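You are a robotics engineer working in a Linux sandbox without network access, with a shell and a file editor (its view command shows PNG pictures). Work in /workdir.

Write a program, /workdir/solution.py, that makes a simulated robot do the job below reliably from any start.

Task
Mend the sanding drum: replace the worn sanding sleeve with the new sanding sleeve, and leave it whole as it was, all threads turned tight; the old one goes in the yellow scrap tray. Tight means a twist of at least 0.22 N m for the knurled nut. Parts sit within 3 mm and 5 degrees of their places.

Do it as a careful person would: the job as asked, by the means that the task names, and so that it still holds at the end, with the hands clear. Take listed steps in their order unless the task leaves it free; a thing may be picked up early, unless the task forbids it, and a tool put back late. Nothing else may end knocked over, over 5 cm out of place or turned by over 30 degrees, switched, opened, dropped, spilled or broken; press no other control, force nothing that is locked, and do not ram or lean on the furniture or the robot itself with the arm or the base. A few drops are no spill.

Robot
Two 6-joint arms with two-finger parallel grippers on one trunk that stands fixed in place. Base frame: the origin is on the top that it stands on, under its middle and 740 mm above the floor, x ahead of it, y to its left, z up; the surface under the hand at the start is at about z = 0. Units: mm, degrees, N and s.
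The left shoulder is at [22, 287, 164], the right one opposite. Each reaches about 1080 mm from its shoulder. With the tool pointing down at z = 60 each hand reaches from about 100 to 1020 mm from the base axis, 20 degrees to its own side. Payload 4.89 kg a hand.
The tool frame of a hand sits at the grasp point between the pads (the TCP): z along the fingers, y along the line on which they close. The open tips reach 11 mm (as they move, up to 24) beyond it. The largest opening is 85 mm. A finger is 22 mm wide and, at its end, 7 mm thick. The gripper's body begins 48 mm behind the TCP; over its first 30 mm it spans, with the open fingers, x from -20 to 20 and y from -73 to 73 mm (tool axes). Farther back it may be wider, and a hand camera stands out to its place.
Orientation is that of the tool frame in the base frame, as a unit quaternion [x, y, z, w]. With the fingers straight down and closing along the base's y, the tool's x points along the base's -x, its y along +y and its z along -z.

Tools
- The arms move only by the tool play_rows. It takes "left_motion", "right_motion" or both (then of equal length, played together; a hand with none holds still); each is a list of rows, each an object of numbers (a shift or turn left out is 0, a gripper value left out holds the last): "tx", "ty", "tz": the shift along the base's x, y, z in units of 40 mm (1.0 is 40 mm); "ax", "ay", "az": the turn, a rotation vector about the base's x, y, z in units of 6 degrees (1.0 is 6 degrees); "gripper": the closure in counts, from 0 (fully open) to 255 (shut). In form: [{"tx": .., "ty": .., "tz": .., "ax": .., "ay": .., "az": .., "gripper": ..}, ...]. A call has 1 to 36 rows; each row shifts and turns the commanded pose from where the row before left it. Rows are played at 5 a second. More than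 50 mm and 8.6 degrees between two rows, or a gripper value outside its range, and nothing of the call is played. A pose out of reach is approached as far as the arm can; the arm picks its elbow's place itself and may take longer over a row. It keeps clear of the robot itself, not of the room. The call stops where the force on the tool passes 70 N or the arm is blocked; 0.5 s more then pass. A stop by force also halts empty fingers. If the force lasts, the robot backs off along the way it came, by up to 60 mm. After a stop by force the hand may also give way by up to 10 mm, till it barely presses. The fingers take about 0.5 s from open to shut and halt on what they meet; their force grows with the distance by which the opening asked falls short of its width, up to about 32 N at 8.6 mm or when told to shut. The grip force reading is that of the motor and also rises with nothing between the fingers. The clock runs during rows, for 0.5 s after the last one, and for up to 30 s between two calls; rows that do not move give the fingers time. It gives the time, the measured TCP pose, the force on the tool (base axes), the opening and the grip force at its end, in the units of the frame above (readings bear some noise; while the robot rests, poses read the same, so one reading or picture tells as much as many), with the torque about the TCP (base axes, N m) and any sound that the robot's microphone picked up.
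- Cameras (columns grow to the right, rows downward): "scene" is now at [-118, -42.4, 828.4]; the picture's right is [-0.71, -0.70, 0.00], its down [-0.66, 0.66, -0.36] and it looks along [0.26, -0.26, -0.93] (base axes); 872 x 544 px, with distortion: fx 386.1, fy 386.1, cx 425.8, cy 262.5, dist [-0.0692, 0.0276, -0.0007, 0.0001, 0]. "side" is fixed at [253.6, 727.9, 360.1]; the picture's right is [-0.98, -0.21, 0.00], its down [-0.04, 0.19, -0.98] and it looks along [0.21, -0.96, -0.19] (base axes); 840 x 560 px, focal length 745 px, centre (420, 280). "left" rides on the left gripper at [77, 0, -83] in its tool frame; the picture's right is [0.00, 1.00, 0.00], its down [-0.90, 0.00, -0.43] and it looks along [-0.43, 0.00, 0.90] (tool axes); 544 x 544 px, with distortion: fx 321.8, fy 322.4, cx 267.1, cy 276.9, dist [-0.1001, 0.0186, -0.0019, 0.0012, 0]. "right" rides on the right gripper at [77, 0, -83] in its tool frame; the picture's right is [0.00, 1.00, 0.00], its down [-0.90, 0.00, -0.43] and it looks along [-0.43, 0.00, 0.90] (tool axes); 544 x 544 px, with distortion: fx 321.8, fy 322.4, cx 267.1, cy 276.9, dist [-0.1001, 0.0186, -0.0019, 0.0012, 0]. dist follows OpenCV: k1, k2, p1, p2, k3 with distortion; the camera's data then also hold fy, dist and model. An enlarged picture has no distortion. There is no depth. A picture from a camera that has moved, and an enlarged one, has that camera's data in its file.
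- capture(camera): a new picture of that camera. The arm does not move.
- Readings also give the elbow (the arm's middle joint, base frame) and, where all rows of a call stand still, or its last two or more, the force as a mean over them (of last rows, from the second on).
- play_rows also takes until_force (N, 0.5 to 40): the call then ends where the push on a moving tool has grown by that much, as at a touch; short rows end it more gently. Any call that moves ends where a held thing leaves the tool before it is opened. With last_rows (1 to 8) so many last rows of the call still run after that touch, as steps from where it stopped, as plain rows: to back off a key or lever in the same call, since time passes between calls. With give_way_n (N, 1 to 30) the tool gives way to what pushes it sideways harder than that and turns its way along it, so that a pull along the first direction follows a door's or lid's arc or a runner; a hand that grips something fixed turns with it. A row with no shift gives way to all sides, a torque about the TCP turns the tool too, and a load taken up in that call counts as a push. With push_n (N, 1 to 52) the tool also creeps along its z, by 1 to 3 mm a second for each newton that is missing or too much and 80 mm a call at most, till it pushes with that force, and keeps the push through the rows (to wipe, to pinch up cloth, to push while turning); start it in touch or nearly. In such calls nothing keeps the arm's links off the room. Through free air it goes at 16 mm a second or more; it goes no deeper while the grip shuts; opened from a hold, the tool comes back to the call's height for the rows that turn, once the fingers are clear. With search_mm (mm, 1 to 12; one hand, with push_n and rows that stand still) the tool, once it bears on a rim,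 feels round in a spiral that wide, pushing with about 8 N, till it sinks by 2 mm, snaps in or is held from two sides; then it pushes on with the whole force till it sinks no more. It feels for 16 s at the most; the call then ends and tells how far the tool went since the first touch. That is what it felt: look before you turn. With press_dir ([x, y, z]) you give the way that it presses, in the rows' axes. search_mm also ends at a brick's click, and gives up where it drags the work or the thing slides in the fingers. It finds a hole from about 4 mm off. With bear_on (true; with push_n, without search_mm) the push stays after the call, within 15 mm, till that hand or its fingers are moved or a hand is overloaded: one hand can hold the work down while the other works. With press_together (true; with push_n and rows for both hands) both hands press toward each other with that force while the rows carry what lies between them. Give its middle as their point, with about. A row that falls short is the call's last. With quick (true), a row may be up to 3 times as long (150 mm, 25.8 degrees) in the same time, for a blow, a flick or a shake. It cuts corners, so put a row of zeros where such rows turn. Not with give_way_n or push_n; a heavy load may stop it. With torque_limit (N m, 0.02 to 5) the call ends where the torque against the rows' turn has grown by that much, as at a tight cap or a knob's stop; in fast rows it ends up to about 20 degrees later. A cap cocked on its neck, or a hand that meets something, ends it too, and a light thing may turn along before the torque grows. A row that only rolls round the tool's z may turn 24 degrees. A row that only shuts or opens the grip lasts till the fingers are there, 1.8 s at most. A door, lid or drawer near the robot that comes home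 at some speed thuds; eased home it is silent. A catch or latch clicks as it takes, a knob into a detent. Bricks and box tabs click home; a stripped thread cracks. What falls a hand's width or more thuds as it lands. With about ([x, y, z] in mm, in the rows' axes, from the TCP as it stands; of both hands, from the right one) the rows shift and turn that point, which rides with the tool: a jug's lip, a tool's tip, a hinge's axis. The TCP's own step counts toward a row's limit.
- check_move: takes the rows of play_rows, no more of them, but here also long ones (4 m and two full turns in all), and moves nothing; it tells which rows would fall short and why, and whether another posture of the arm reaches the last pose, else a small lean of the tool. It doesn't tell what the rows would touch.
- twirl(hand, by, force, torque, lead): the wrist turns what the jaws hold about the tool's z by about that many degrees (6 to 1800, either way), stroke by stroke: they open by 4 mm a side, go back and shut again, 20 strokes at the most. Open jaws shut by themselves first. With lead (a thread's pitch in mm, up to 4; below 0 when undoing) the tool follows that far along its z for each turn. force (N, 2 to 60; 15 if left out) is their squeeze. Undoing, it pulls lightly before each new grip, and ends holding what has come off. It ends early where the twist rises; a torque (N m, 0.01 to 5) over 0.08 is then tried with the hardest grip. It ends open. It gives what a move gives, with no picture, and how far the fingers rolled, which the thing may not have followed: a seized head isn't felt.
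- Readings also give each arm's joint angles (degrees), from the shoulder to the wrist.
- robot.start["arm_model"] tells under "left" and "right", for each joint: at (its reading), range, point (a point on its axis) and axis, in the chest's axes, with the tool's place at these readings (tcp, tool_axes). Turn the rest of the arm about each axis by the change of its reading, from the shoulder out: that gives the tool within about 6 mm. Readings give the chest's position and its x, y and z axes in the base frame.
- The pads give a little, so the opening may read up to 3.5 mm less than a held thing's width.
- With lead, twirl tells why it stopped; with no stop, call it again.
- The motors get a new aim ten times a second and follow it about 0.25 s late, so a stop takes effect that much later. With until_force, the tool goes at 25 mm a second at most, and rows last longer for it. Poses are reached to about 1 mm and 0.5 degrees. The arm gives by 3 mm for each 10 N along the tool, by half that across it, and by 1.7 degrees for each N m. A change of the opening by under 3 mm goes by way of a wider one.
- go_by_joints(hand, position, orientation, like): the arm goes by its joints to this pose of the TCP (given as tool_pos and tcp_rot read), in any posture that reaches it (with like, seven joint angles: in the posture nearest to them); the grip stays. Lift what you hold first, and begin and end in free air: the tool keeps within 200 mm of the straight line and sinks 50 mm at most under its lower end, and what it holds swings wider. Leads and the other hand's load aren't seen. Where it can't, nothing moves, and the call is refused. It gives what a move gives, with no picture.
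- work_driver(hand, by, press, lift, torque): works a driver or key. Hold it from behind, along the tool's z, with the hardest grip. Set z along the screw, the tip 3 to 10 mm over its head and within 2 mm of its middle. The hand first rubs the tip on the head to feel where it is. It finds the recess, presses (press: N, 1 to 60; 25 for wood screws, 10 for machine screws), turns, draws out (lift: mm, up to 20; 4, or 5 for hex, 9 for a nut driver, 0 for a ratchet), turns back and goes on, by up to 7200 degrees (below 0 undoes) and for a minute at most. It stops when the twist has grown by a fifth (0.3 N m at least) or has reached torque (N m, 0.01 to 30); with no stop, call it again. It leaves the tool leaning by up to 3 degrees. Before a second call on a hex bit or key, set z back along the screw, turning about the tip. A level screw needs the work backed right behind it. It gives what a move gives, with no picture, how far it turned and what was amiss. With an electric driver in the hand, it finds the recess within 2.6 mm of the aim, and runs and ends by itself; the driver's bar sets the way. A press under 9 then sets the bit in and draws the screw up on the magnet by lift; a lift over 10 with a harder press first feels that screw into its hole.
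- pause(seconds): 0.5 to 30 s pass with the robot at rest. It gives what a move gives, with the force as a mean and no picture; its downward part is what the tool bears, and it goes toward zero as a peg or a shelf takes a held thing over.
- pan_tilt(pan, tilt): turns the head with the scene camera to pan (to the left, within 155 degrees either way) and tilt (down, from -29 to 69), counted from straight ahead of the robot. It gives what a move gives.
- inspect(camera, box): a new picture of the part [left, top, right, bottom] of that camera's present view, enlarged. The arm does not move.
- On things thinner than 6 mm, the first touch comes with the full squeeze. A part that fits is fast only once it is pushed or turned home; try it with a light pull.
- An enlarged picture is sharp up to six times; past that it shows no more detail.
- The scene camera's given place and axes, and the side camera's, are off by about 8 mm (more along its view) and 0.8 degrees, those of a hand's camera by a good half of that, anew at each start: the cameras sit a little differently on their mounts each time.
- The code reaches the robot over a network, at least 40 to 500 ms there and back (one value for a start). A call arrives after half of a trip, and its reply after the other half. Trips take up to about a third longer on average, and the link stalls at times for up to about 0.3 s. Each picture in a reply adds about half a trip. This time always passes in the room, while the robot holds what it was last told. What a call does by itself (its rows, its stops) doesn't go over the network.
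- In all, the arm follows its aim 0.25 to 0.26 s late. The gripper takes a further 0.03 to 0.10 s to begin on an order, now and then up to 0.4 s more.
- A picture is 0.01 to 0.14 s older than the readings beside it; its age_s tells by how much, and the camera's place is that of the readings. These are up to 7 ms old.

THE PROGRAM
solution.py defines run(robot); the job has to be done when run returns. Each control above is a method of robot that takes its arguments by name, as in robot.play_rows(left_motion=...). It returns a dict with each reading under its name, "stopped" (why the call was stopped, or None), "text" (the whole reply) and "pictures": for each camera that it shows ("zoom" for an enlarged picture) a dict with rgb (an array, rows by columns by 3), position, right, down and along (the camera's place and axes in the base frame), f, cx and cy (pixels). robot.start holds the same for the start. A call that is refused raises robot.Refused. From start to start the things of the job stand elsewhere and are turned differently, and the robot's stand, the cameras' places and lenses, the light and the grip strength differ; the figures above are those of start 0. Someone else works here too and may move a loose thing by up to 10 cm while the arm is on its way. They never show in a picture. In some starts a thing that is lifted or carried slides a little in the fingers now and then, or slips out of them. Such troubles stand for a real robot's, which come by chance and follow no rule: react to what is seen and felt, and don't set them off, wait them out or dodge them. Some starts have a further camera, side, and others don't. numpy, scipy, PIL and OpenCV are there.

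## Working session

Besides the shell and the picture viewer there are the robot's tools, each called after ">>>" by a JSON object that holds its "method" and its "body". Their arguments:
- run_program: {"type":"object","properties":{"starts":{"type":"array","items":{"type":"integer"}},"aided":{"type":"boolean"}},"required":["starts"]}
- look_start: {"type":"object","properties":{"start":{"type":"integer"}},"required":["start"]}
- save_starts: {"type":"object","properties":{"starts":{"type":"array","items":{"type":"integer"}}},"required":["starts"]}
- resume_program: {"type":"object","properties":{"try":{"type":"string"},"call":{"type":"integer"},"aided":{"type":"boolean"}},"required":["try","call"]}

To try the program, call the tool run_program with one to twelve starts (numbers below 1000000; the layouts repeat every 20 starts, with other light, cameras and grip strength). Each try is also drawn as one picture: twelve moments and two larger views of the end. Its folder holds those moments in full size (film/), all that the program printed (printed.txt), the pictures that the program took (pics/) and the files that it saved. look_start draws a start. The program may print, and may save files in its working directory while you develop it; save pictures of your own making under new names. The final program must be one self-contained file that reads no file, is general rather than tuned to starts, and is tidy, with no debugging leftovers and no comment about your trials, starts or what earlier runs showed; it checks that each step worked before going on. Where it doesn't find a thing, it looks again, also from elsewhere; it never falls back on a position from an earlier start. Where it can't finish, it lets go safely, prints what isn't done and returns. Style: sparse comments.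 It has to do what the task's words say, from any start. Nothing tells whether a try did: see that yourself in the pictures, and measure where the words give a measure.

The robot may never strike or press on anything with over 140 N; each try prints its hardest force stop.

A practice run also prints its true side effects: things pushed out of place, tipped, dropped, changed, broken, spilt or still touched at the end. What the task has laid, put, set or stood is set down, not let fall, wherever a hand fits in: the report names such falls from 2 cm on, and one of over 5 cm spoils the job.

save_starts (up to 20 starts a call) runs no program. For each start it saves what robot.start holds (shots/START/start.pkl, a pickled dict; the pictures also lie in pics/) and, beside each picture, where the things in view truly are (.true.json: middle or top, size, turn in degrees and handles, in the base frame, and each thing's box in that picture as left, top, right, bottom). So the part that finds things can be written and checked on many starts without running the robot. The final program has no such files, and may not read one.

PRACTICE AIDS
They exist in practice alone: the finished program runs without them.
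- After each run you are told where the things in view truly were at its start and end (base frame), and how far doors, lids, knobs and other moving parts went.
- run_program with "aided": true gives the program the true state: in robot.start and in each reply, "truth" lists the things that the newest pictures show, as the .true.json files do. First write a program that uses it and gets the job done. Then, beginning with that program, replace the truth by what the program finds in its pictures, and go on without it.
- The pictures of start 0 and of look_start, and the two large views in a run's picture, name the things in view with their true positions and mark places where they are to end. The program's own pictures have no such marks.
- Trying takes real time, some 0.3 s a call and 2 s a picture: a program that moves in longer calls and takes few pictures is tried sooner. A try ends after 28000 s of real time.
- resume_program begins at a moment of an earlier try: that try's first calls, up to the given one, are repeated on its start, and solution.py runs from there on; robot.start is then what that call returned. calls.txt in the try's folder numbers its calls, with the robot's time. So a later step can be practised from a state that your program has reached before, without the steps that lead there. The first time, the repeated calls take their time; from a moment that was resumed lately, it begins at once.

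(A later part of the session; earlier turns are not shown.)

>>> {"method": "run_program", "body": {"starts": [80,81,82,83,84,85,86,87,88,89,90,91], "aided": true}}

```text
start 80: the program ran to its end; ended at 573 s after 240 calls; force stops 0; side effects: none; picture: runs/024_start80/film.png
truly, at the start (base frame, mm): new sanding sleeve middle [213.0, -61.0, 25.0], turned 165.0 degrees; pressure plate middle [250.0, 32.0, 97.0], turned -90.0 degrees; guide disc middle [250.0, 32.0, 107.0], turned -90.0 degrees; knurled nut middle [250.0, 32.0, 122.0], turned -90.0 degrees; worn sanding sleeve middle [250.0, 32.0, 67.0], turned -90.0 degrees; drum scrap top [270.0, -268.0, 4.0], turned -90.0 degrees; leaflet middle [441.0, -13.0, 133.0], turned -91.0 degrees
truly, at the end (base frame, mm): new sanding sleeve middle [250.0, 32.0, 67.0], turned 116.0 degrees; pressure plate middle [250.0, 32.0, 96.0], turned -90.0 degrees; guide disc middle [250.0, 32.0, 107.0], turned -90.0 degrees; knurled nut middle [250.0, 32.0, 122.0], turned 22.0 degrees; worn sanding sleeve middle [270.0, -270.0, 29.0], turned -90.0 degrees; drum scrap top [270.0, -268.0, 4.0], turned -90.0 degrees; leaflet middle [441.0, -13.0, 133.0], turned -91.0 degrees; yellow scrap tray middle [270.0, -268.0, 15.0], turned -90.0 degrees
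The new sleeve is on the drum, the nut is tight and the worn sleeve is in the tray.
t 572.8 calls 240

start 81: the program ran to its end; ended at 520 s after 240 calls; force stops 0; side effects: none; picture: runs/024_start81/film.png
truly, at the start (base frame, mm): new sanding sleeve middle [351.0, -24.0, 25.0], turned 33.0 degrees; pressure plate middle [350.0, 82.0, 97.0], turned -90.0 degrees; guide disc middle [350.0, 82.0, 107.0], turned -90.0 degrees; knurled nut middle [350.0, 82.0, 122.0], turned -90.0 degrees; worn sanding sleeve middle [350.0, 82.0, 67.0], turned -90.0 degrees; drum scrap top [370.0, -218.0, 4.0], turned -90.0 degrees; leaflet middle [570.0, 149.0, 133.0], turned -85.0 degrees; yellow scrap tray middle [370.0, -218.0, 15.0], turned -90.0 degrees
truly, at the end (base frame, mm): new sanding sleeve middle [350.0, 82.0, 67.0], turned -27.0 degrees; pressure plate middle [350.0, 82.0, 96.0], turned -90.0 degrees; guide disc middle [350.0, 82.0, 107.0], turned -90.0 degrees; knurled nut middle [350.0, 82.0, 122.0], turned 28.0 degrees; worn sanding sleeve middle [371.0, -219.0, 29.0], turned -90.0 degrees; drum scrap top [370.0, -218.0, 4.0], turned -90.0 degrees; leaflet middle [570.0, 149.0, 133.0], turned -85.0 degrees; yellow scrap tray middle [370.0, -218.0, 15.0], turned -90.0 degrees
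The new sleeve is on the drum, the nut is tight and the worn sleeve is in the tray.
t 520.0 calls 240

start 82: the program ran to its end; ended at 463 s after 232 calls; force stops 0; side effects: none; picture: runs/024_start82/film.png
truly, at the start (base frame, mm): new sanding sleeve middle [390.0, -116.0, 25.0], turned -114.0 degrees; pressure plate middle [350.0, 32.0, 97.0], turned -90.0 degrees; guide disc middle [350.0, 32.0, 107.0], turned -90.0 degrees; knurled nut middle [350.0, 32.0, 122.0], turned -90.0 degrees; worn sanding sleeve middle [350.0, 32.0, 67.0], turned -90.0 degrees; drum scrap top [370.0, -268.0, 4.0], turned -90.0 degrees; leaflet middle [577.0, -2.0, 133.0], turned -88.0 degrees; yellow scrap tray middle [370.0, -268.0, 15.0], turned -90.0 degrees
truly, at the end (base frame, mm): new sanding sleeve middle [351.0, 32.0, 67.0], turned -115.0 degrees; pressure plate middle [350.0, 32.0, 96.0], turned -90.0 degrees; guide disc middle [350.0, 32.0, 107.0], turned -90.0 degrees; knurled nut middle [350.0, 32.0, 122.0], turned 21.0 degrees; worn sanding sleeve middle [371.0, -268.0, 29.0], turned -90.0 degrees; drum scrap top [370.0, -268.0, 4.0], turned -90.0 degrees; leaflet middle [577.0, -2.0, 133.0], turned -88.0 degrees; yellow scrap tray middle [370.0, -268.0, 15.0], turned -90.0 degrees
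The new sleeve is on the drum, the nut is tight and the worn sleeve is in the tray.
t 463.3 calls 232

start 83: the program ran to its end; ended at 555 s after 259 calls; force stops 0; side effects: none; picture: runs/024_start83/film.png
truly, at the start (base frame, mm): new sanding sleeve middle [418.0, -66.0, 25.0], turned 157.0 degrees; pressure plate middle [350.0, 32.0, 97.0], turned -90.0 degrees; guide disc middle [350.0, 32.0, 107.0], turned -90.0 degrees; knurled nut middle [350.0, 32.0, 122.0], turned -90.0 degrees; worn sanding sleeve middle [350.0, 32.0, 67.0], turned -90.0 degrees; drum scrap top [332.0, -208.0, 4.0], turned 122.0 degrees; leaflet middle [591.0, 79.0, 133.0], turned -92.0 degrees; yellow scrap tray middle [332.0, -208.0, 15.0], turned 122.0 degrees
truly, at the end (base frame, mm): new sanding sleeve middle [349.0, 32.0, 67.0], turned 170.0 degrees; pressure plate middle [350.0, 32.0, 96.0], turned -90.0 degrees; guide disc middle [350.0, 32.0, 107.0], turned -90.0 degrees; knurled nut middle [350.0, 32.0, 122.0], turned 28.0 degrees; worn sanding sleeve middle [333.0, -209.0, 29.0], turned -60.0 degrees; drum scrap top [332.0, -208.0, 4.0], turned 122.0 degrees; leaflet middle [591.0, 79.0, 133.0], turned -92.0 degrees; yellow scrap tray middle [332.0, -208.0, 15.0], turned 122.0 degrees
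#145 t=317.0 TROUBLE put_on the pressure plate is not between the fingers
The new sleeve is on the drum, the nut is tight and the worn sleeve is in the tray.
t 554.5 calls 259

start 84: the program ran to its end; ended at 554 s after 287 calls; force stops 0; side effects: none; picture: runs/024_start84/film.png
truly, at the start (base frame, mm): new sanding sleeve middle [241.0, -184.0, 25.0], turned 172.0 degrees; pressure plate middle [350.0, -18.0, 97.0], turned -90.0 degrees; guide disc middle [350.0, -18.0, 107.0], turned -90.0 degrees; knurled nut middle [350.0, -18.0, 122.0], turned -90.0 degrees; worn sanding sleeve middle [350.0, -18.0, 67.0], turned -90.0 degrees; drum scrap top [370.0, -318.0, 4.0], turned -90.0 degrees; leaflet middle [578.0, 49.0, 133.0], turned -88.0 degrees; yellow scrap tray middle [370.0, -318.0, 15.0], turned -90.0 degrees
truly, at the end (base frame, mm): new sanding sleeve middle [350.0, -18.0, 67.0], turned 171.0 degrees; pressure plate middle [350.0, -18.0, 96.0], turned -90.0 degrees; guide disc middle [350.0, -18.0, 107.0], turned -163.0 degrees; knurled nut middle [350.0, -18.0, 122.0], turned 37.0 degrees; worn sanding sleeve middle [370.0, -320.0, 29.0], turned -90.0 degrees; leaflet middle [578.0, 49.0, 133.0], turned -88.0 degrees; yellow scrap tray middle [370.0, -318.0, 15.0], turned -90.0 degrees
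#69 t=144.1 TROUBLE take_off the part slipped out of the fingers
#87 t=167.5 TROUBLE take_off the part slipped out of the fingers
#157 t=282.6 TROUBLE put_on the new sleeve has slid in the fingers
The new sleeve is on the drum, the nut is tight and the worn sleeve is in the tray.
t 553.5 calls 287

start 85: the program ran to its end; ended at 495 s after 239 calls; force stops 0; side effects: none; picture: runs/024_start85/film.png
truly, at the start (base frame, mm): new sanding sleeve middle [357.0, -66.0, 25.0], turned 127.0 degrees; pressure plate middle [300.0, 82.0, 97.0], turned -90.0 degrees; guide disc middle [300.0, 82.0, 107.0], turned -90.0 degrees; knurled nut middle [300.0, 82.0, 122.0], turned -90.0 degrees; worn sanding sleeve middle [300.0, 82.0, 67.0], turned -90.0 degrees; drum scrap top [320.0, -218.0, 4.0], turned -90.0 degrees; leaflet middle [561.0, 157.0, 133.0], turned -89.0 degrees; yellow scrap tray middle [320.0, -218.0, 15.0], turned -90.0 degrees
truly, at the end (base frame, mm): new sanding sleeve middle [300.0, 82.0, 67.0], turned 127.0 degrees; pressure plate middle [300.0, 82.0, 96.0], turned -90.0 degrees; guide disc middle [300.0, 82.0, 107.0], turned -90.0 degrees; knurled nut middle [300.0, 82.0, 122.0], turned 24.0 degrees; worn sanding sleeve middle [321.0, -219.0, 29.0], turned -90.0 degrees; drum scrap top [320.0, -218.0, 4.0], turned -90.0 degrees; leaflet middle [561.0, 157.0, 133.0], turned -89.0 degrees; yellow scrap tray middle [320.0, -218.0, 15.0], turned -90.0 degrees
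The new sleeve is on the drum, the nut is tight and the worn sleeve is in the tray.
t 495.1 calls 239

start 86: the program ran to its end; ended at 529 s after 248 calls; force stops 0; side effects: none; picture: runs/024_start86/film.png
truly, at the start (base frame, mm): new sanding sleeve middle [306.0, -83.0, 25.0], turned -76.0 degrees; pressure plate middle [300.0, 82.0, 97.0], turned -90.0 degrees; guide disc middle [300.0, 82.0, 107.0], turned -90.0 degrees; knurled nut middle [300.0, 82.0, 122.0], turned -90.0 degrees; worn sanding sleeve middle [300.0, 82.0, 67.0], turned -90.0 degrees; drum scrap top [320.0, -218.0, 4.0], turned -90.0 degrees; leaflet middle [492.0, 117.0, 133.0], turned -90.0 degrees; yellow scrap tray middle [320.0, -218.0, 15.0], turned -90.0 degrees
truly, at the end (base frame, mm): new sanding sleeve middle [299.0, 82.0, 67.0], turned -28.0 degrees; pressure plate middle [300.0, 82.0, 96.0], turned -90.0 degrees; guide disc middle [300.0, 82.0, 107.0], turned -90.0 degrees; knurled nut middle [300.0, 82.0, 122.0], turned -36.0 degrees; worn sanding sleeve middle [320.0, -220.0, 29.0], turned -91.0 degrees; leaflet middle [492.0, 117.0, 133.0], turned -90.0 degrees; yellow scrap tray middle [320.0, -218.0, 15.0], turned -90.0 degrees
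The new sleeve is on the drum, the nut is tight and the worn sleeve is in the tray.
t 528.8 calls 248

start 87: the program ran to its end; ended at 569 s after 281 calls; force stops 0; side effects: none; picture: runs/024_start87/film.png
truly, at the start (base frame, mm): new sanding sleeve middle [191.0, -25.0, 25.0], turned -59.0 degrees; pressure plate middle [300.0, 82.0, 97.0], turned -90.0 degrees; guide disc middle [300.0, 82.0, 107.0], turned -90.0 degrees; knurled nut middle [300.0, 82.0, 122.0], turned -90.0 degrees; worn sanding sleeve middle [300.0, 82.0, 67.0], turned -90.0 degrees; drum scrap top [332.0, -117.0, 4.0], turned 111.0 degrees; leaflet middle [551.0, 97.0, 133.0], turned -89.0 degrees; yellow scrap tray middle [332.0, -117.0, 15.0], turned 111.0 degrees
truly, at the end (base frame, mm): new sanding sleeve middle [301.0, 82.0, 67.0], turned -102.0 degrees; pressure plate middle [300.0, 82.0, 96.0], turned 21.0 degrees; guide disc middle [300.0, 82.0, 107.0], turned -90.0 degrees; knurled nut middle [300.0, 82.0, 122.0], turned 25.0 degrees; worn sanding sleeve middle [333.0, -118.0, 29.0], turned -90.0 degrees; drum scrap top [332.0, -117.0, 4.0], turned 111.0 degrees; leaflet middle [551.0, 97.0, 133.0], turned -89.0 degrees; yellow scrap tray middle [332.0, -117.0, 15.0], turned 111.0 degrees
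#139 t=268.4 TROUBLE put_on the pressure plate is hemmed in
#147 t=278.8 TROUBLE put_on the pressure plate is hemmed in
The new sleeve is on the drum, the nut is tight and the worn sleeve is in the tray.
t 568.9 calls 281

start 88: the program ran to its end; ended at 451 s after 233 calls; force stops 0; side effects: none; picture: runs/024_start88/film.png
truly, at the start (base frame, mm): new sanding sleeve middle [188.0, -118.0, 25.0], turned 101.0 degrees; pressure plate middle [200.0, 32.0, 97.0], turned -90.0 degrees; guide disc middle [200.0, 32.0, 107.0], turned -90.0 degrees; knurled nut middle [200.0, 32.0, 122.0], turned -90.0 degrees; worn sanding sleeve middle [200.0, 32.0, 67.0], turned -90.0 degrees; drum scrap top [220.0, -268.0, 4.0], turned -90.0 degrees; leaflet middle [437.0, 140.0, 133.0], turned -96.0 degrees; yellow scrap tray middle [220.0, -268.0, 15.0], turned -90.0 degrees
truly, at the end (base frame, mm): new sanding sleeve middle [200.0, 32.0, 67.0], turned 99.0 degrees; pressure plate middle [200.0, 32.0, 96.0], turned -90.0 degrees; guide disc middle [200.0, 32.0, 107.0], turned -90.0 degrees; knurled nut middle [200.0, 32.0, 122.0], turned 34.0 degrees; worn sanding sleeve middle [220.0, -269.0, 29.0], turned -90.0 degrees; drum scrap top [220.0, -268.0, 4.0], turned -90.0 degrees; leaflet middle [437.0, 140.0, 133.0], turned -96.0 degrees; yellow scrap tray middle [220.0, -268.0, 15.0], turned -90.0 degrees
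The new sleeve is on the drum, the nut is tight and the worn sleeve is in the tray.
t 451.3 calls 233

start 89: the program ran to its end; ended at 532 s after 255 calls; force stops 0; side effects: none; picture: runs/024_start89/film.png
truly, at the start (base frame, mm): new sanding sleeve middle [378.0, 153.0, 25.0], turned 62.0 degrees; pressure plate middle [350.0, 32.0, 97.0], turned -90.0 degrees; guide disc middle [350.0, 32.0, 107.0], turned -90.0 degrees; knurled nut middle [350.0, 32.0, 122.0], turned -90.0 degrees; worn sanding sleeve middle [350.0, 32.0, 67.0], turned -90.0 degrees; leaflet middle [592.0, 33.0, 133.0], turned -85.0 degrees; yellow scrap tray middle [259.0, -161.0, 15.0], turned -108.0 degrees
truly, at the end (base frame, mm): new sanding sleeve middle [349.0, 32.0, 67.0], turned 45.0 degrees; pressure plate middle [350.0, 32.0, 96.0], turned -90.0 degrees; guide disc middle [350.0, 32.0, 107.0], turned -84.0 degrees; knurled nut middle [350.0, 32.0, 122.0], turned 27.0 degrees; worn sanding sleeve middle [259.0, -161.0, 29.0], turned -105.0 degrees; drum scrap top [259.0, -161.0, 4.0], turned -108.0 degrees; leaflet middle [592.0, 33.0, 133.0], turned -85.0 degrees; yellow scrap tray middle [259.0, -161.0, 15.0], turned -108.0 degrees
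#130 t=252.2 TROUBLE put_on the new sleeve has slid in the fingers
The new sleeve is on the drum, the nut is tight and the worn sleeve is in the tray.
t 532.0 calls 255

start 90: the program ran to its end; ended at 509 s after 233 calls; force stops 0; side effects: none; picture: runs/024_start90/film.png
truly, at the start (base frame, mm): new sanding sleeve middle [290.0, -48.0, 25.0], turned 66.0 degrees; pressure plate middle [300.0, 82.0, 97.0], turned -90.0 degrees; guide disc middle [300.0, 82.0, 107.0], turned -90.0 degrees; knurled nut middle [300.0, 82.0, 122.0], turned -90.0 degrees; worn sanding sleeve middle [300.0, 82.0, 67.0], turned -90.0 degrees; drum scrap top [320.0, -218.0, 4.0], turned -90.0 degrees; leaflet middle [503.0, 177.0, 133.0], turned -89.0 degrees; yellow scrap tray middle [320.0, -218.0, 15.0], turned -90.0 degrees
truly, at the end (base frame, mm): new sanding sleeve middle [300.0, 82.0, 67.0], turned 111.0 degrees; pressure plate middle [300.0, 82.0, 96.0], turned -90.0 degrees; guide disc middle [300.0, 82.0, 107.0], turned -90.0 degrees; knurled nut middle [300.0, 82.0, 122.0], turned -46.0 degrees; worn sanding sleeve middle [320.0, -220.0, 29.0], turned -90.0 degrees; drum scrap top [320.0, -218.0, 4.0], turned -90.0 degrees; leaflet middle [503.0, 177.0, 133.0], turned -89.0 degrees; yellow scrap tray middle [320.0, -218.0, 15.0], turned -90.0 degrees
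The new sleeve is on the drum, the nut is tight and the worn sleeve is in the tray.
t 508.6 calls 233

start 91: the program ran to its end; ended at 472 s after 233 calls; force stops 0; side effects: none; picture: runs/024_start91/film.png
truly, at the start (base frame, mm): new sanding sleeve middle [185.0, 50.0, 25.0], turned -125.0 degrees; pressure plate middle [300.0, 82.0, 97.0], turned -90.0 degrees; guide disc middle [300.0, 82.0, 107.0], turned -90.0 degrees; knurled nut middle [300.0, 82.0, 122.0], turned -90.0 degrees; worn sanding sleeve middle [300.0, 82.0, 67.0], turned -90.0 degrees; drum scrap top [320.0, -218.0, 4.0], turned -90.0 degrees; leaflet middle [541.0, 114.0, 133.0], turned -96.0 degrees; yellow scrap tray middle [320.0, -218.0, 15.0], turned -90.0 degrees
truly, at the end (base frame, mm): new sanding sleeve middle [299.0, 82.0, 67.0], turned -99.0 degrees; pressure plate middle [300.0, 82.0, 96.0], turned -90.0 degrees; guide disc middle [300.0, 82.0, 107.0], turned -90.0 degrees; knurled nut middle [300.0, 82.0, 122.0], turned 28.0 degrees; worn sanding sleeve middle [321.0, -218.0, 29.0], turned -90.0 degrees; drum scrap top [320.0, -218.0, 4.0], turned -90.0 degrees; leaflet middle [541.0, 114.0, 133.0], turned -96.0 degrees; yellow scrap tray middle [320.0, -218.0, 15.0], turned -90.0 degrees
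The new sleeve is on the drum, the nut is tight and the worn sleeve is in the tray.
t 471.9 calls 233
```

```bash
cd /workdir; grep -h TORQUE runs/024*/log.txt; grep -n -B12 -A14 "TROUBLE" runs/024_start87/log.txt | cut -c1-260 | head -120
```

```text
TORQUE [22.00 [0.22 True -0.20 22.00] [0.30 True -1.04 22.00] [0.40 True -24.04 22.00]]
TORQUE [28.00 [0.22 True -0.57 28.00] [0.30 True -0.20 28.00] [0.40 True -17.95 28.00]]
TORQUE [21.00 [0.22 True 0.27 21.00] [0.30 True -0.82 21.00] [0.40 True -25.19 21.00]]
TORQUE [27.00 [0.22 True -0.34 27.00] [0.30 True -1.40 27.00] [0.40 True -0.57 28.00]]
TORQUE [37.00 [0.22 True -7.40 37.00] [0.30 True -7.16 37.00] [0.40 True -7.85 36.00]]
TORQUE [24.00 [0.22 True -0.35 24.00] [0.30 True -0.46 24.00] [0.40 True -22.32 24.00]]
TORQUE [-36.00 [0.22 True -1.04 -36.00] [0.30 True -1.29 -36.00] [0.40 True -0.71 -36.00]]
TORQUE [25.00 [0.22 True -0.68 25.00] [0.30 True -0.68 25.00] [0.40 True -20.71 25.00]]
TORQUE [34.00 [0.22 True -11.00 34.00] [0.30 True -11.24 34.00] [0.40 True -12.05 34.00]]
TORQUE [27.00 [0.22 True 0.02 27.00] [0.30 True -0.93 27.00] [0.40 True -18.07 27.00]]
TORQUE [-49.00 [0.22 True -2.59 -48.00] [0.30 True -1.76 -47.00] [0.40 True -1.29 -46.00]]
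TORQUE [28.00 [0.22 True -0.57 28.00] [0.30 True -1.40 28.00] [0.40 True -17.83 27.00]]
182-  #133 play_ left_mo=3 t=254.5 p=300.5 81.9 149.8 e=0.2 0.0 -0.1 F=0.0 -0.1 -0.3 Mz=-0.03 w=85.0 ff=0.1  
183-PIC 33 rubber=[300,82,67]/-90/0 new=[301,82,67]/-102/0 pressure=[159,110,5]/-105/0 guide=[350,220,6]/-90/0 knurled=[220,190,9]/-75/0 worn=[333,-118,29]/-90/0 yellow=[332,-117,15]/111/0
184-drum? new sleeve over seat 1.75 0.63
185-   rim 0.74 red 1.00
186-STEP put on the pressure plate
187-check every row is in reach
188-  #136 play_ left_mo=13 t=264.9 p=159.4 109.5 68.7 e=-0.1 0.1 -14.9 F=0.2 -0.5 0.0 Mz=0.02 w=85.0 ff=0.1  
189-PIC 34 new=[301,82,67]/-102/0 pressure=[83,67,5]/-104/1 guide=[350,220,6]/-90/0 knurled=[220,190,9]/-75/0 worn=[333,-118,29]/-90/0 yellow=[332,-117,15]/111/0
190-  #138 play_ left_mo=14 t=268.4 p=229.9 109.6 330.4 e=0.0 -0.1 -0.1 F=0.1 0.5 -0.6 Mz=-0.01 w=85.0 ff=0.0  
191-PIC 35 rubber=[300,82,67]/-90/0 new=[301,82,67]/-102/0 pressure=[83,67,5]/-104/0 guide=[350,220,6]/-90/0 knurled=[220,190,9]/-75/0 worn=[333,-118,29]/-90/0 yellow=[332,-117,15]/111/0
192-bench? pressure plate [82.99 65.96] 0.77 True
193-   hsv 249.92 0.03 1.22
194:TROUBLE put_on the pressure plate is hemmed in
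195-  #140 play_ left_mo=2 t=269.9 p=229.9 109.5 330.4 e=-0.1 -0.1 -0.1 F=-0.2 0.4 -0.1 Mz=0.01 w=85.0 ff=0.0  
196-  #141 play_ left_mo=1 t=270.7 p=229.9 109.6 330.4 e=-0.1 -0.1 -0.1 F=-0.1 0.5 -0.2 Mz=0.02 w=85.0 ff=0.1  
197-  #142 play_ left_mo=3 t=271.9 p=229.9 109.5 330.4 e=-0.1 -0.1 -0.1 F=-1.1 0.3 0.4 Mz=-0.02 w=85.0 ff=0.0  
198-check every row is in reach
199-  #144 play_ left_mo=13 t=275.2 p=158.3 110.7 69.0 e=0.0 0.0 -14.8 F=-0.8 0.0 -0.7 Mz=0.04 w=85.0 ff=0.1  
200-PIC 36 new=[301,82,67]/-102/0 pressure=[83,67,5]/-104/0 guide=[350,220,6]/-90/0 knurled=[220,190,9]/-75/0 worn=[333,-118,29]/-90/0 yellow=[332,-117,15]/111/0
201-  #146 play_ left_mo=14 t=278.8 p=230.3 109.7 330.3 e=0.0 -0.1 -0.1 F=-0.3 -0.7 0.0 Mz=0.01 w=85.0 ff=0.1  
202-PIC 37 rubber=[300,82,67]/-90/0 new=[301,82,67]/-102/0 pressure=[83,67,5]/-104/0 guide=[350,220,6]/-90/0 knurled=[220,190,9]/-75/0 worn=[333,-118,29]/-90/0 yellow=[332,-117,15]/111/0
203-bench? pressure plate [82.87 66.16] 0.80 True
204-   hsv 250.96 0.03 1.36
205:TROUBLE put_on the pressure plate is hemmed in
206-  #148 play_ left_mo=2 t=280.3 p=230.3 109.7 330.4 e=0.0 -0.1 -0.1 F=0.2 0.6 0.6 Mz=-0.01 w=85.0 ff=0.1  
207-  #149 play_ left_mo=1 t=281.1 p=230.3 109.7 330.3 e=0.0 -0.1 -0.1 F=0.8 -0.4 -0.6 Mz=0.02 w=85.0 ff=0.0  
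208-  #150 play_ left_mo=3 t=282.3 p=230.3 109.7 330.3 e=0.0 -0.1 -0.1 F=-0.1 0.6 -0.1 Mz=0.01 w=85.0 ff=0.0  
209-  #151 play_ left_mo=10 t=284.9 p=300.0 81.7 182.0 e=0.0 -0.1 -0.1 F=0.6 0.7 1.4 Mz=0.0 w=85.0 ff=0.1  
210-PIC 38 rubber=[300,82,67]/-90/0 new=[301,82,67]/-102/0 pressure=[83,67,5]/-104/0 guide=[350,220,6]/-90/0 knurled=[220,190,9]/-75/0 worn=[333,-118,29]/-90/0 yellow=[332,-117,15]/111/0
211-drum? pressure plate over seat -5.00 0.35
212-  #153 play_ left_mo=8 t=288.6 p=199.8 110.9 171.8 e=0.0 -0.1 -0.1 F=0.2 -0.2 0.2 Mz=0.01 w=85.0 ff=0.0  
213-PIC 39 rubber=[300,82,67]/-90/0 new=[301,82,67]/-102/0 pressure=[83,67,5]/-104/0 guide=[350,220,6]/-90/0 knurled=[220,190,9]/-75/0 worn=[333,-118,29]/-90/0 yellow=[332,-117,15]/111/0
214-  #155 play_ left_mo=10 t=291.3 p=200.0 110.2 171.6 e=-0.0 0.3 89.9 F=0.4 -0.1 -0.2 Mz=-0.02 w=85.0 ff=0.1  
215-PIC 40 rubber=[300,82,67]/-90/0 new=[301,82,67]/-102/0 pressure=[83,67,5]/-104/0 guide=[350,220,6]/-90/0 knurled=[220,190,9]/-75/0 worn=[333,-118,29]/-90/0 yellow=[332,-117,15]/111/0
216-  #157 play_ left_mo=15 t=295.0 p=199.6 109.6 172.1 e=-0.1 0.1 -110.0 F=-0.1 -1.3 0.4 Mz=0.03 w=85.0 ff=0.0  
217-PIC 41 rubber=[300,82,67]/-90/0 new=[301,82,67]/-102/0 pressure=[83,67,5]/-104/0 guide=[350,220,6]/-90/0 knurled=[220,190,9]/-75/0 worn=[333,-118,29]/-90/0 yellow=[332,-117,15]/111/0
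218-pose pressure plate 0.10 [172.94 102.07 25.57] [0.98 0.01 0.21]
219-  #159 play_ left_mo=15 t=301.5 p=230.1 110.2 330.1 e=0.2 -0.0 0.1 F=0.3 -0.1 0.4 Mz=-0.03 w=85.0 ff=0.1  
```

```bash
cd /workdir; grep -n -B8 -A10 "TROUBLE" runs/024_start84/log.txt | cut -c1-300 | head -90
```

```text
90-  #63 play_ left_mo=3 t=134.3 p=347.8 -17.7 173.8 e=0.0 0.0 -0.2 F=-0.2 -0.4 -0.6 Mz=0.03 w=72.0 ff=0.1  
91-  #64 play_ left_mo=14 until_f=6 t=137.6 p=349.5 -17.9 124.8 e=0.0 0.0 -0.2 F=0.4 -0.4 -0.2 Mz=-0.01 w=72.0 ff=0.0  
92-  #65 play_ left_mo=2 t=138.6 p=350.1 -16.6 123.7 e=0.0 0.0 -0.2 F=0.3 -0.7 -0.3 Mz=0.01 w=72.0 ff=0.0  
93-  #66 play_ left_mo=2 t=139.6 p=350.3 -17.4 123.7 e=0.0 0.0 -0.3 F=-0.1 0.3 0.4 Mz=0.01 w=72.0 ff=0.0  
94-PIC 14 new=[241,-184,25]/172/0 pressure=[350,-18,97]/-90/0 guide=[350,-18,107]/-90/0 knurled=[220,19,9]/-65/0 worn=[350,-18,67]/-90/0 yellow=[370,-318,15]/-90/0
95-between guide disc [[[-0.08 -0.46] 0.37]]
96-  #68 play_ left_mo=4 t=141.4 p=350.3 -17.5 124.0 e=-0.1 -0.0 -0.3 F=-0.1 -0.1 0.6 Mz=0.0 w=54.1 ff=34.0  
97-  #69 play_ left_mo=12 until_f=8 t=144.1 p=349.9 -17.4 161.0 e=-0.1 -0.1 -0.3 F=0.1 -0.1 0.4 Mz=-0.03 w=0.2 ff=28.4 stopped in row 11 (left hand): the held thing left the tool; the commanded pose is now the measured one 
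98:TROUBLE take_off the part slipped out of the fingers
99-  #70 play_ left_mo=2 t=145.1 p=349.9 -17.4 161.1 e=-0.1 -0.1 -0.3 F=-0.4 0.1 0.0 Mz=0.0 w=0.2 ff=28.0  
100-  #71 play_ left_mo=1 t=146.0 p=349.9 -17.4 161.0 e=-0.1 -0.1 -0.3 F=-0.4 0.2 0.3 Mz=0.03 w=16.0 ff=0.0  
101-  #72 play_ left_mo=3 t=147.2 p=350.2 -18.2 172.7 e=-0.1 -0.1 -0.3 F=0.0 -0.3 -1.5 Mz=-0.01 w=16.0 ff=0.1  
102-  #73 play_ left_mo=3 t=148.3 p=349.9 -17.7 193.6 e=-0.2 -0.2 -0.3 F=-0.5 -0.1 -0.2 Mz=0.01 w=85.1 ff=0.0  
103-PIC 15 new=[241,-184,25]/172/0 pressure=[350,-18,97]/-90/0 guide=[350,-18,107]/-90/0 knurled=[220,19,9]/-65/0 worn=[350,-18,67]/-90/0 yellow=[370,-318,15]/-90/0
104-drum? guide disc over seat 2.50 0.54
105-   hsv 40.14 0.10 1.53
106-  #75 play_ left_mo=3 t=150.3 p=350.7 -17.4 173.4 e=-0.1 -0.0 -0.3 F=0.0 -0.8 -0.4 Mz=0.02 w=85.1 ff=0.1  
107-PIC 16 new=[241,-184,25]/172/0 pressure=[350,-18,97]/-90/0 guide=[350,-18,107]/-90/0 knurled=[220,19,9]/-65/0 worn=[350,-18,67]/-90/0 yellow=[370,-318,15]/-90/0
108-drum? guide disc over seat 2.50 0.53
--
114-  #81 play_ left_mo=2 t=159.1 p=350.3 -16.4 123.6 e=-0.1 -0.0 -0.3 F=-0.2 0.1 -0.3 Mz=0.02 w=72.3 ff=0.0  
115-PIC 17 new=[241,-184,25]/172/0 pressure=[350,-18,97]/-90/0 guide=[350,-18,107]/-90/0 knurled=[220,19,9]/-65/0 worn=[350,-18,67]/-90/0 yellow=[370,-318,15]/-90/0
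116-between guide disc [[[0.55 -1.00] 0.39]]
117-  #83 play_ left_mo=4 t=160.8 p=350.4 -17.6 123.9 e=-0.3 -0.1 -0.2 F=0.4 -3.3 0.4 Mz=0.0 w=53.9 ff=33.3  
118-  #84 play_ left_mo=13 until_f=8 t=164.0 p=350.5 -16.8 167.4 e=-0.2 -0.1 -0.2 F=0.0 0.0 0.0 Mz=0.01 w=53.9 ff=33.7  
119-PIC 18 new=[241,-184,25]/172/0 pressure=[350,-18,97]/-90/0 guide=[350,-17,151]/-90/0 knurled=[220,19,9]/-65/0 worn=[350,-18,67]/-90/0 yellow=[370,-318,15]/-90/0
120-check every row is in reach
121-  #87 play_ left_mo=17 t=167.5 p=280.0 109.8 149.0 e=0.1 -0.0 0.2 F=0.6 -0.9 -0.1 Mz=-0.01 w=0.1 ff=28.4 stopped in row 14 (left hand): the held thing left the tool; the commanded pose is now the measured one [heard: thud]
122:TROUBLE take_off the part slipped out of the fingers
123-  #88 play_ left_mo=2 t=168.5 p=280.1 109.7 149.3 e=0.1 -0.0 0.2 F=0.1 -0.4 0.4 Mz=-0.03 w=0.1 ff=28.2  
124-  #89 play_ left_mo=1 t=169.8 p=280.1 109.7 149.3 e=0.1 -0.0 0.2 F=0.4 0.2 -0.5 Mz=-0.03 w=15.9 ff=0.0  
125-  #90 play_ left_mo=3 t=171.0 p=280.0 109.7 172.4 e=0.1 -0.0 0.2 F=0.1 -0.9 0.5 Mz=0.01 w=15.9 ff=0.1  
126-  #91 play_ left_mo=10 t=173.6 p=351.0 -18.7 192.2 e=0.0 0.0 0.2 F=1.3 0.6 0.4 Mz=0.04 w=85.5 ff=0.1  
127-PIC 19 new=[241,-184,25]/172/0 pressure=[350,-18,97]/-90/0 guide=[299,75,6]/-86/0 knurled=[220,19,9]/-65/0 worn=[350,-18,67]/-90/0 yellow=[370,-318,15]/-90/0
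128-drum? guide disc over seat 14.50 0.19
129-  #93 play_ left_mo=9 t=177.5 p=280.3 107.8 171.8 e=0.1 -0.0 0.2 F=-0.3 0.6 0.7 Mz=-0.01 w=85.5 ff=0.0  
130-PIC 20 new=[241,-184,25]/172/0 pressure=[350,-18,97]/-90/0 guide=[299,75,6]/-86/0 knurled=[220,19,9]/-65/0 worn=[350,-18,67]/-90/0
131-  #95 play_ left_mo=10 t=180.1 p=280.5 108.8 172.2 e=0.1 -0.1 89.8 F=-1.0 -0.1 0.6 Mz=0.0 w=85.5 ff=0.0  
132-PIC 21 new=[241,-184,25]/172/0 pressure=[350,-18,97]/-90/0 guide=[299,75,6]/-86/0 knurled=[220,19,9]/-65/0 worn=[350,-18,67]/-90/0
--
211-  #152 play_ left_mo=17 until_f=6 t=275.7 p=241.2 -184.2 49.7 e=-0.0 0.1 -0.1 F=0.5 0.7 0.1 Mz=0.02 w=73.2 ff=0.0  
212-  #153 play_ left_mo=2 t=276.7 p=241.4 -184.3 47.9 e=-0.1 0.1 -0.1 F=-0.2 -0.1 0.6 Mz=-0.01 w=73.2 ff=0.0  
213-PIC 38 new=[241,-184,25]/172/0 pressure=[371,-161,5]/-90/0 guide=[299,75,6]/-86/0 knurled=[220,19,9]/-65/0 worn=[370,-320,29]/-90/0 yellow=[370,-318,15]/-90/0
214-between new sleeve [[[0.49 0.20] 0.58]]
215-  #155 play_ left_mo=2 t=278.0 p=241.4 -184.2 48.0 e=-0.1 0.1 -0.1 F=0.5 0.0 0.6 Mz=-0.02 w=53.6 ff=7.3  
216-  #156 play_ left_mo=20 t=282.6 p=350.4 -18.2 191.8 e=-0.1 0.1 -0.1 F=-0.3 0.0 0.0 Mz=0.03 w=53.6 ff=7.1  
217-PIC 39 rubber=[350,-18,67]/-88/0 new=[350,-18,162]/171/0 pressure=[371,-161,5]/-90/0 guide=[299,75,6]/-86/0 knurled=[220,19,9]/-65/0 worn=[370,-320,29]/-90/0 yellow=[370,-318,15]/-90/0
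218-hold new sleeve [[[-6.96 1.00] 0.42]]
219:TROUBLE put_on the new sleeve has slid in the fingers
220-  #158 play_ left_mo=2 t=283.7 p=350.4 -18.2 191.8 e=-0.1 0.1 -0.1 F=-0.2 -0.8 0.2 Mz=-0.01 w=53.6 ff=7.1  
221-check every row is in reach
222-  #160 play_ left_mo=15 t=287.5 p=230.2 -100.5 107.1 e=-0.1 0.1 -0.1 F=0.4 -0.6 -0.2 Mz=0.01 w=53.6 ff=7.3  
223-  #161 play_ left_mo=18 until_f=3 t=291.0 p=230.4 -100.7 56.9 e=-0.0 0.1 -0.1 F=0.5 -0.2 -0.5 Mz=-0.01 w=53.6 ff=6.3 stopped in row 15 (left hand): the force on the tool changed by as much as was asked; the commanded pose now lies on the row's line, as far along as the tool got 
224-  #162 play_ left_mo=5 until_f=3 t=291.9 p=230.4 -100.7 56.5 e=-0.0 0.1 -0.1 F=-0.2 0.1 -1.0 Mz=0.03 w=53.6 ff=6.6 stopped in row 2 (left hand): the force on the tool changed by as much as was asked; the commanded pose now lies on the row's line, as far along as the tool got 
225-  #163 play_ left_mo=5 until_f=3 t=292.9 p=230.4 -100.6 55.2 e=-0.0 0.1 -0.1 F=-0.4 0.7 -0.2 Mz=0.04 w=53.6 ff=7.6 stopped in row 2 (left hand): the force on the tool changed by as much as was asked; the commanded pose now lies on the row's line, as far along as the tool got 
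226-PIC 40 rubber=[350,-18,67]/-88/0 new=[230,-101,25]/171/0 pressure=[371,-161,5]/-90/0 guide=[299,75,6]/-86/0 knurled=[220,19,9]/-65/0 worn=[370,-320,29]/-90/0 yellow=[370,-318,15]/-90/0
227-  #165 play_ left_mo=1 t=294.0 p=230.4 -100.6 55.3 e=-0.0 0.1 -0.1 F=-0.6 -0.6 -0.2 Mz=0.0 w=71.2 ff=0.1  
228-  #166 play_ left_mo=4 t=295.4 p=228.9 -100.0 116.9 e=0.0 -0.5 -0.1 F=-0.6 -1.2 0.5 Mz=0.01 w=71.2 ff=0.0  
229-  #167 play_ left_mo=1 t=296.3 p=228.9 -100.0 116.9 e=0.0 -0.5 -0.1 F=-0.7 0.0 0.8 Mz=-0.03 w=71.2 ff=0.1  
```

```bash
cd /workdir; for s in 80 84 86 88 90; do echo == $s; sed -n '/STEP tighten/,/STEP take the hand/p' runs/024_start$s/log.txt | grep -E "twirl|PIC" | cut -c1-420 | sed 's/new=.*knurled/knurled/'; done; sed -n 219,262p runs/024_start87/log.txt | cut -c1-220
```

```text
== 80
PIC 47 knurled=[250,32,123]/-105/0 worn=[270,-270,29]/-90/0 yellow=[270,-268,15]/-90/0
  #219 twirl hand=left by=720 force=15 torque=0.4 lead=1.5 t=536.6 p=249.8 31.9 138.7 e=0.0 0.1 7.2 F=0.3 -0.4 -0.2 Mz=-0.04 w=49.6 ff=0.0 the twist at the wrist rose to the torque asked for [fingers rolled: 227.0 strokes: 4]
PIC 48 knurled=[250,32,122]/22/0 worn=[270,-270,29]/-90/0 yellow=[270,-268,15]/-90/0
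== 84
PIC 58 knurled=[350,-18,123]/-122/0 worn=[370,-320,29]/-90/0 yellow=[370,-318,15]/-90/0
  #266 twirl hand=left by=720 force=15 torque=0.4 lead=1.5 t=526.5 p=349.8 -17.7 138.7 e=-0.3 0.4 -37.1 F=-0.3 -0.5 0.4 Mz=0.0 w=51.2 ff=0.0 the twist at the wrist rose to the torque asked for [fingers rolled: 194.0 strokes: 4]
PIC 59 knurled=[350,-18,122]/37/0 worn=[370,-320,29]/-90/0 yellow=[370,-318,15]/-90/0
== 86
PIC 46 knurled=[300,82,123]/175/0 worn=[320,-220,29]/-91/0 yellow=[320,-218,15]/-90/0
  #229 twirl hand=left by=720 force=15 torque=0.4 lead=1.5 t=503.6 p=299.5 82.1 137.9 e=-0.1 -0.5 6.1 F=-0.6 -0.3 -0.4 Mz=-0.02 w=50.2 ff=0.2 the twist at the wrist rose to the torque asked for [fingers rolled: 276.0 strokes: 6]
PIC 47 knurled=[300,82,122]/-36/0 worn=[320,-220,29]/-91/0 yellow=[320,-218,15]/-90/0
== 88
PIC 46 knurled=[200,32,123]/-111/0 worn=[220,-269,29]/-90/0 yellow=[220,-268,15]/-90/0
  #214 twirl hand=left by=720 force=15 torque=0.4 lead=1.5 t=425.4 p=199.8 32.2 138.6 e=-0.1 -0.4 -41.0 F=0.1 0.1 0.6 Mz=-0.01 w=50.2 ff=0.0 the twist at the wrist rose to the torque asked for [fingers rolled: 203.0 strokes: 4]
PIC 47 knurled=[200,32,122]/34/0 worn=[220,-269,29]/-90/0 yellow=[220,-268,15]/-90/0
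== 90
PIC 48 knurled=[300,82,123]/160/0 worn=[320,-220,29]/-90/0 yellow=[320,-218,15]/-90/0
  #212 twirl hand=left by=720 force=15 torque=0.4 lead=1.5 t=478.4 p=300.3 82.0 138.5 e=0.1 -0.2 -33.1 F=1.1 0.1 -0.3 Mz=0.02 w=50.0 ff=0.0 the twist at the wrist rose to the torque asked for [fingers rolled: 194.0 strokes: 4]
PIC 49 knurled=[300,82,122]/-49/0 worn=[320,-220,29]/-90/0 yellow=[320,-218,15]/-90/0
  #159 play_ left_mo=15 t=301.5 p=230.1 110.2 330.1 e=0.2 -0.0 0.1 F=0.3 -0.1 0.4 Mz=-0.03 w=85.0 ff=0.1  
PIC 42 rubber=[300,82,67]/-90/0 new=[301,82,67]/-102/0 pressure=[83,67,5]/-104/0 guide=[350,220,6]/-90/0 knurled=[220,190,9]/-75/0 worn=[333,-118,29]/-90/0 yellow=[332,-117,15]/111/0
  #161 play_ left_mo=5 t=303.2 p=229.3 190.0 330.3 e=-0.1 0.1 -0.0 F=-0.4 0.2 -0.2 Mz=0.0 w=85.0 ff=0.0  
PIC 43 rubber=[300,82,67]/-90/0 new=[301,82,67]/-102/0 pressure=[83,67,5]/-104/0 guide=[350,220,6]/-90/0 knurled=[220,190,9]/-75/0 worn=[333,-118,29]/-90/0
wide [[0.72 [82.50 65.95 3.00] [0.02 0.01 1.00]] [0.43 [268.08 -119.76 35.45] [0.93 0.37 0.06]] [0.40 [259.48 -97.18 29.81] [0.92 0.39 0.04]] [0.30 [281.90 -86.97 14.22] [0.40 0.23 0.89]]]
  #163 play_ left_mo=11 t=318.1 p=199.2 65.3 172.4 e=-0.1 0.1 -0.0 F=0.6 0.0 -0.5 Mz=0.0 w=85.0 ff=0.0  
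PIC 44 rubber=[300,82,67]/-90/0 new=[301,82,67]/-102/0 pressure=[83,67,5]/-104/0 guide=[350,220,6]/-90/0 knurled=[220,190,9]/-75/0 worn=[333,-118,29]/-90/0 yellow=[332,-117,15]/111/0
  #165 play_ left_mo=10 t=320.9 p=199.7 66.1 172.3 e=0.0 0.0 90.2 F=0.5 0.6 0.3 Mz=0.01 w=85.0 ff=0.0  
PIC 45 rubber=[300,82,67]/-90/0 new=[301,82,67]/-102/0 pressure=[83,67,5]/-104/0 guide=[350,220,6]/-90/0 knurled=[220,190,9]/-75/0 worn=[333,-118,29]/-90/0 yellow=[332,-117,15]/111/0
  #167 play_ left_mo=15 t=324.6 p=199.6 66.3 172.1 e=0.0 0.0 -110.1 F=0.5 0.4 -1.0 Mz=-0.01 w=85.0 ff=0.0  
PIC 46 rubber=[300,82,67]/-90/0 new=[301,82,67]/-102/0 pressure=[83,67,5]/-104/0 guide=[350,220,6]/-90/0 knurled=[220,190,9]/-75/0 worn=[333,-118,29]/-90/0 yellow=[332,-117,15]/111/0
pose pressure plate 0.68 [83.44 66.56 4.00] [0.04 0.04 1.00]
check left hand would fall short: row 5 (row 5: the arm would meet the robot's body; short by 3.0 mm and 0.0 degrees; no clear posture reaches the last pose from here; it does with the tool turned by [-7.0,
check left hand would fall short: row 5 (row 5: the arm would meet the robot's body; short by 43.0 mm and 0.0 degrees; no clear posture reaches the last pose from here; it does with the tool turned by [-6.0
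check every row is in reach
way [[90.48 72.47 23.93] 40 50 -3.23] 18.54
  #172 play_ left_mo=25 t=340.9 p=89.8 72.5 84.1 e=0.2 50.1 40.3 F=0.2 0.3 -0.1 Mz=0.02 w=71.4 ff=0.2  
  #173 play_ left_mo=17 until_f=6 t=344.9 p=90.0 73.0 23.3 e=0.2 50.1 40.3 F=-0.6 0.2 -0.4 Mz=0.0 w=71.4 ff=0.1  
PIC 47 new=[301,82,67]/-102/0 pressure=[83,67,5]/-104/0 guide=[350,220,6]/-90/0 knurled=[220,190,9]/-75/0 worn=[333,-118,29]/-90/0 yellow=[332,-117,15]/111/0
  #175 play_ left_mo=4 t=346.6 p=90.2 73.1 23.4 e=0.2 50.1 40.3 F=0.2 -0.9 0.6 Mz=-0.01 w=52.8 ff=34.5  
check every row is in reach
  #177 play_ left_mo=36 t=354.7 p=159.8 40.8 83.0 e=0.2 46.9 -44.5 F=0.5 0.2 -0.8 Mz=0.03 w=52.8 ff=33.9  
  #178 play_ left_mo=2 t=355.6 p=159.3 40.6 83.6 e=0.2 46.9 -44.5 F=0.3 -0.1 -1.1 Mz=-0.04 w=52.8 ff=33.5  
  #179 play_ left_mo=18 until_f=3 t=359.7 p=160.2 40.9 23.8 e=0.2 46.9 -44.5 F=0.5 -0.3 0.6 Mz=0.01 w=52.4 ff=33.4 stopped in row 17 (left hand): the force on the tool changed by as much as was asked; the commanded pose 
PIC 48 new=[301,82,67]/-102/0 pressure=[154,47,5]/172/0 guide=[350,220,6]/-90/0 knurled=[220,190,9]/-75/0 worn=[333,-118,29]/-90/0 yellow=[332,-117,15]/111/0
  #181 play_ left_mo=1 t=360.8 p=160.2 41.0 23.7 e=0.2 46.9 -44.5 F=0.7 0.8 -0.7 Mz=0.01 w=69.7 ff=0.1  
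  #182 play_ left_mo=4 t=362.4 p=160.0 41.3 68.5 e=-0.2 46.5 -44.7 F=0.0 -0.5 0.0 Mz=-0.01 w=69.7 ff=0.1  
  #183 play_ left_mo=18 t=366.6 p=199.7 40.8 171.7 e=0.2 -0.2 -0.5 F=-0.7 0.1 -0.3 Mz=0.01 w=85.1 ff=0.0  
PIC 49 rubber=[300,82,67]/-90/0 new=[301,82,67]/-102/0 pressure=[154,47,5]/172/0 guide=[350,220,6]/-90/0 knurled=[220,190,9]/-75/0 worn=[333,-118,29]/-90/0 yellow=[332,-117,15]/111/0
  #185 play_ left_mo=10 t=369.3 p=199.1 40.4 171.7 e=0.2 -0.2 89.6 F=0.2 -0.1 0.3 Mz=0.01 w=85.1 ff=0.1  
PIC 50 rubber=[300,82,67]/-90/0 new=[301,82,67]/-102/0 pressure=[154,47,5]/172/0 guide=[350,220,6]/-90/0 knurled=[220,190,9]/-75/0 worn=[333,-118,29]/-90/0 yellow=[332,-117,15]/111/0
  #187 play_ left_mo=15 t=373.1 p=199.7 40.7 172.2 e=0.1 -0.3 -110.4 F=0.0 -0.2 0.5 Mz=-0.04 w=85.1 ff=0.0  
PIC 51 rubber=[300,82,67]/-90/0 new=[301,82,67]/-102/0 pressure=[154,47,5]/172/0 guide=[350,220,6]/-90/0 knurled=[220,190,9]/-75/0 worn=[333,-118,29]/-90/0 yellow=[332,-117,15]/111/0
pose pressure plate 0.69 [154.09 47.03 3.19] [-0.02 -0.00 1.00]
check every row is in reach
check every row is in reach
  #191 play_ left_mo=14 t=379.8 p=153.3 46.3 69.2 e=0.3 -0.2 149.8 F=-0.1 0.8 -0.4 Mz=0.0 w=85.1 ff=0.1  
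PIC 52 new=[301,82,67]/-102/0 pressure=[154,47,5]/172/0 guide=[350,220,6]/-90/0 knurled=[220,190,9]/-75/0 worn=[333,-118,29]/-90/0 yellow=[332,-117,15]/111/0
bench? pressure plate [154.05 46.80] 0.80 True
   hsv 235.37 0.03 1.13
  #193 play_ left_mo=3 t=381.3 p=153.3 46.3 69.2 e=0.3 -0.2 149.8 F=0.6 0.7 0.1 Mz=0.01 w=71.5 ff=0.1  
  #194 play_ left_mo=13 until_f=6 t=384.5 p=153.5 46.8 22.7 e=0.3 -0.2 149.8 F=0.1 0.0 0.6 Mz=0.04 w=71.5 ff=0.0  
  #195 play_ left_mo=2 t=385.5 p=153.5 46.9 22.8 e=0.3 -0.2 149.8 F=-1.0 -0.5 1.1 Mz=-0.01 w=71.5 ff=0.2  
  #196 play_ left_mo=2 t=386.4 p=154.4 46.8 20.8 e=0.3 -0.2 149.8 F=0.6 0.4 -0.6 Mz=-0.02 w=71.5 ff=0.0  
```

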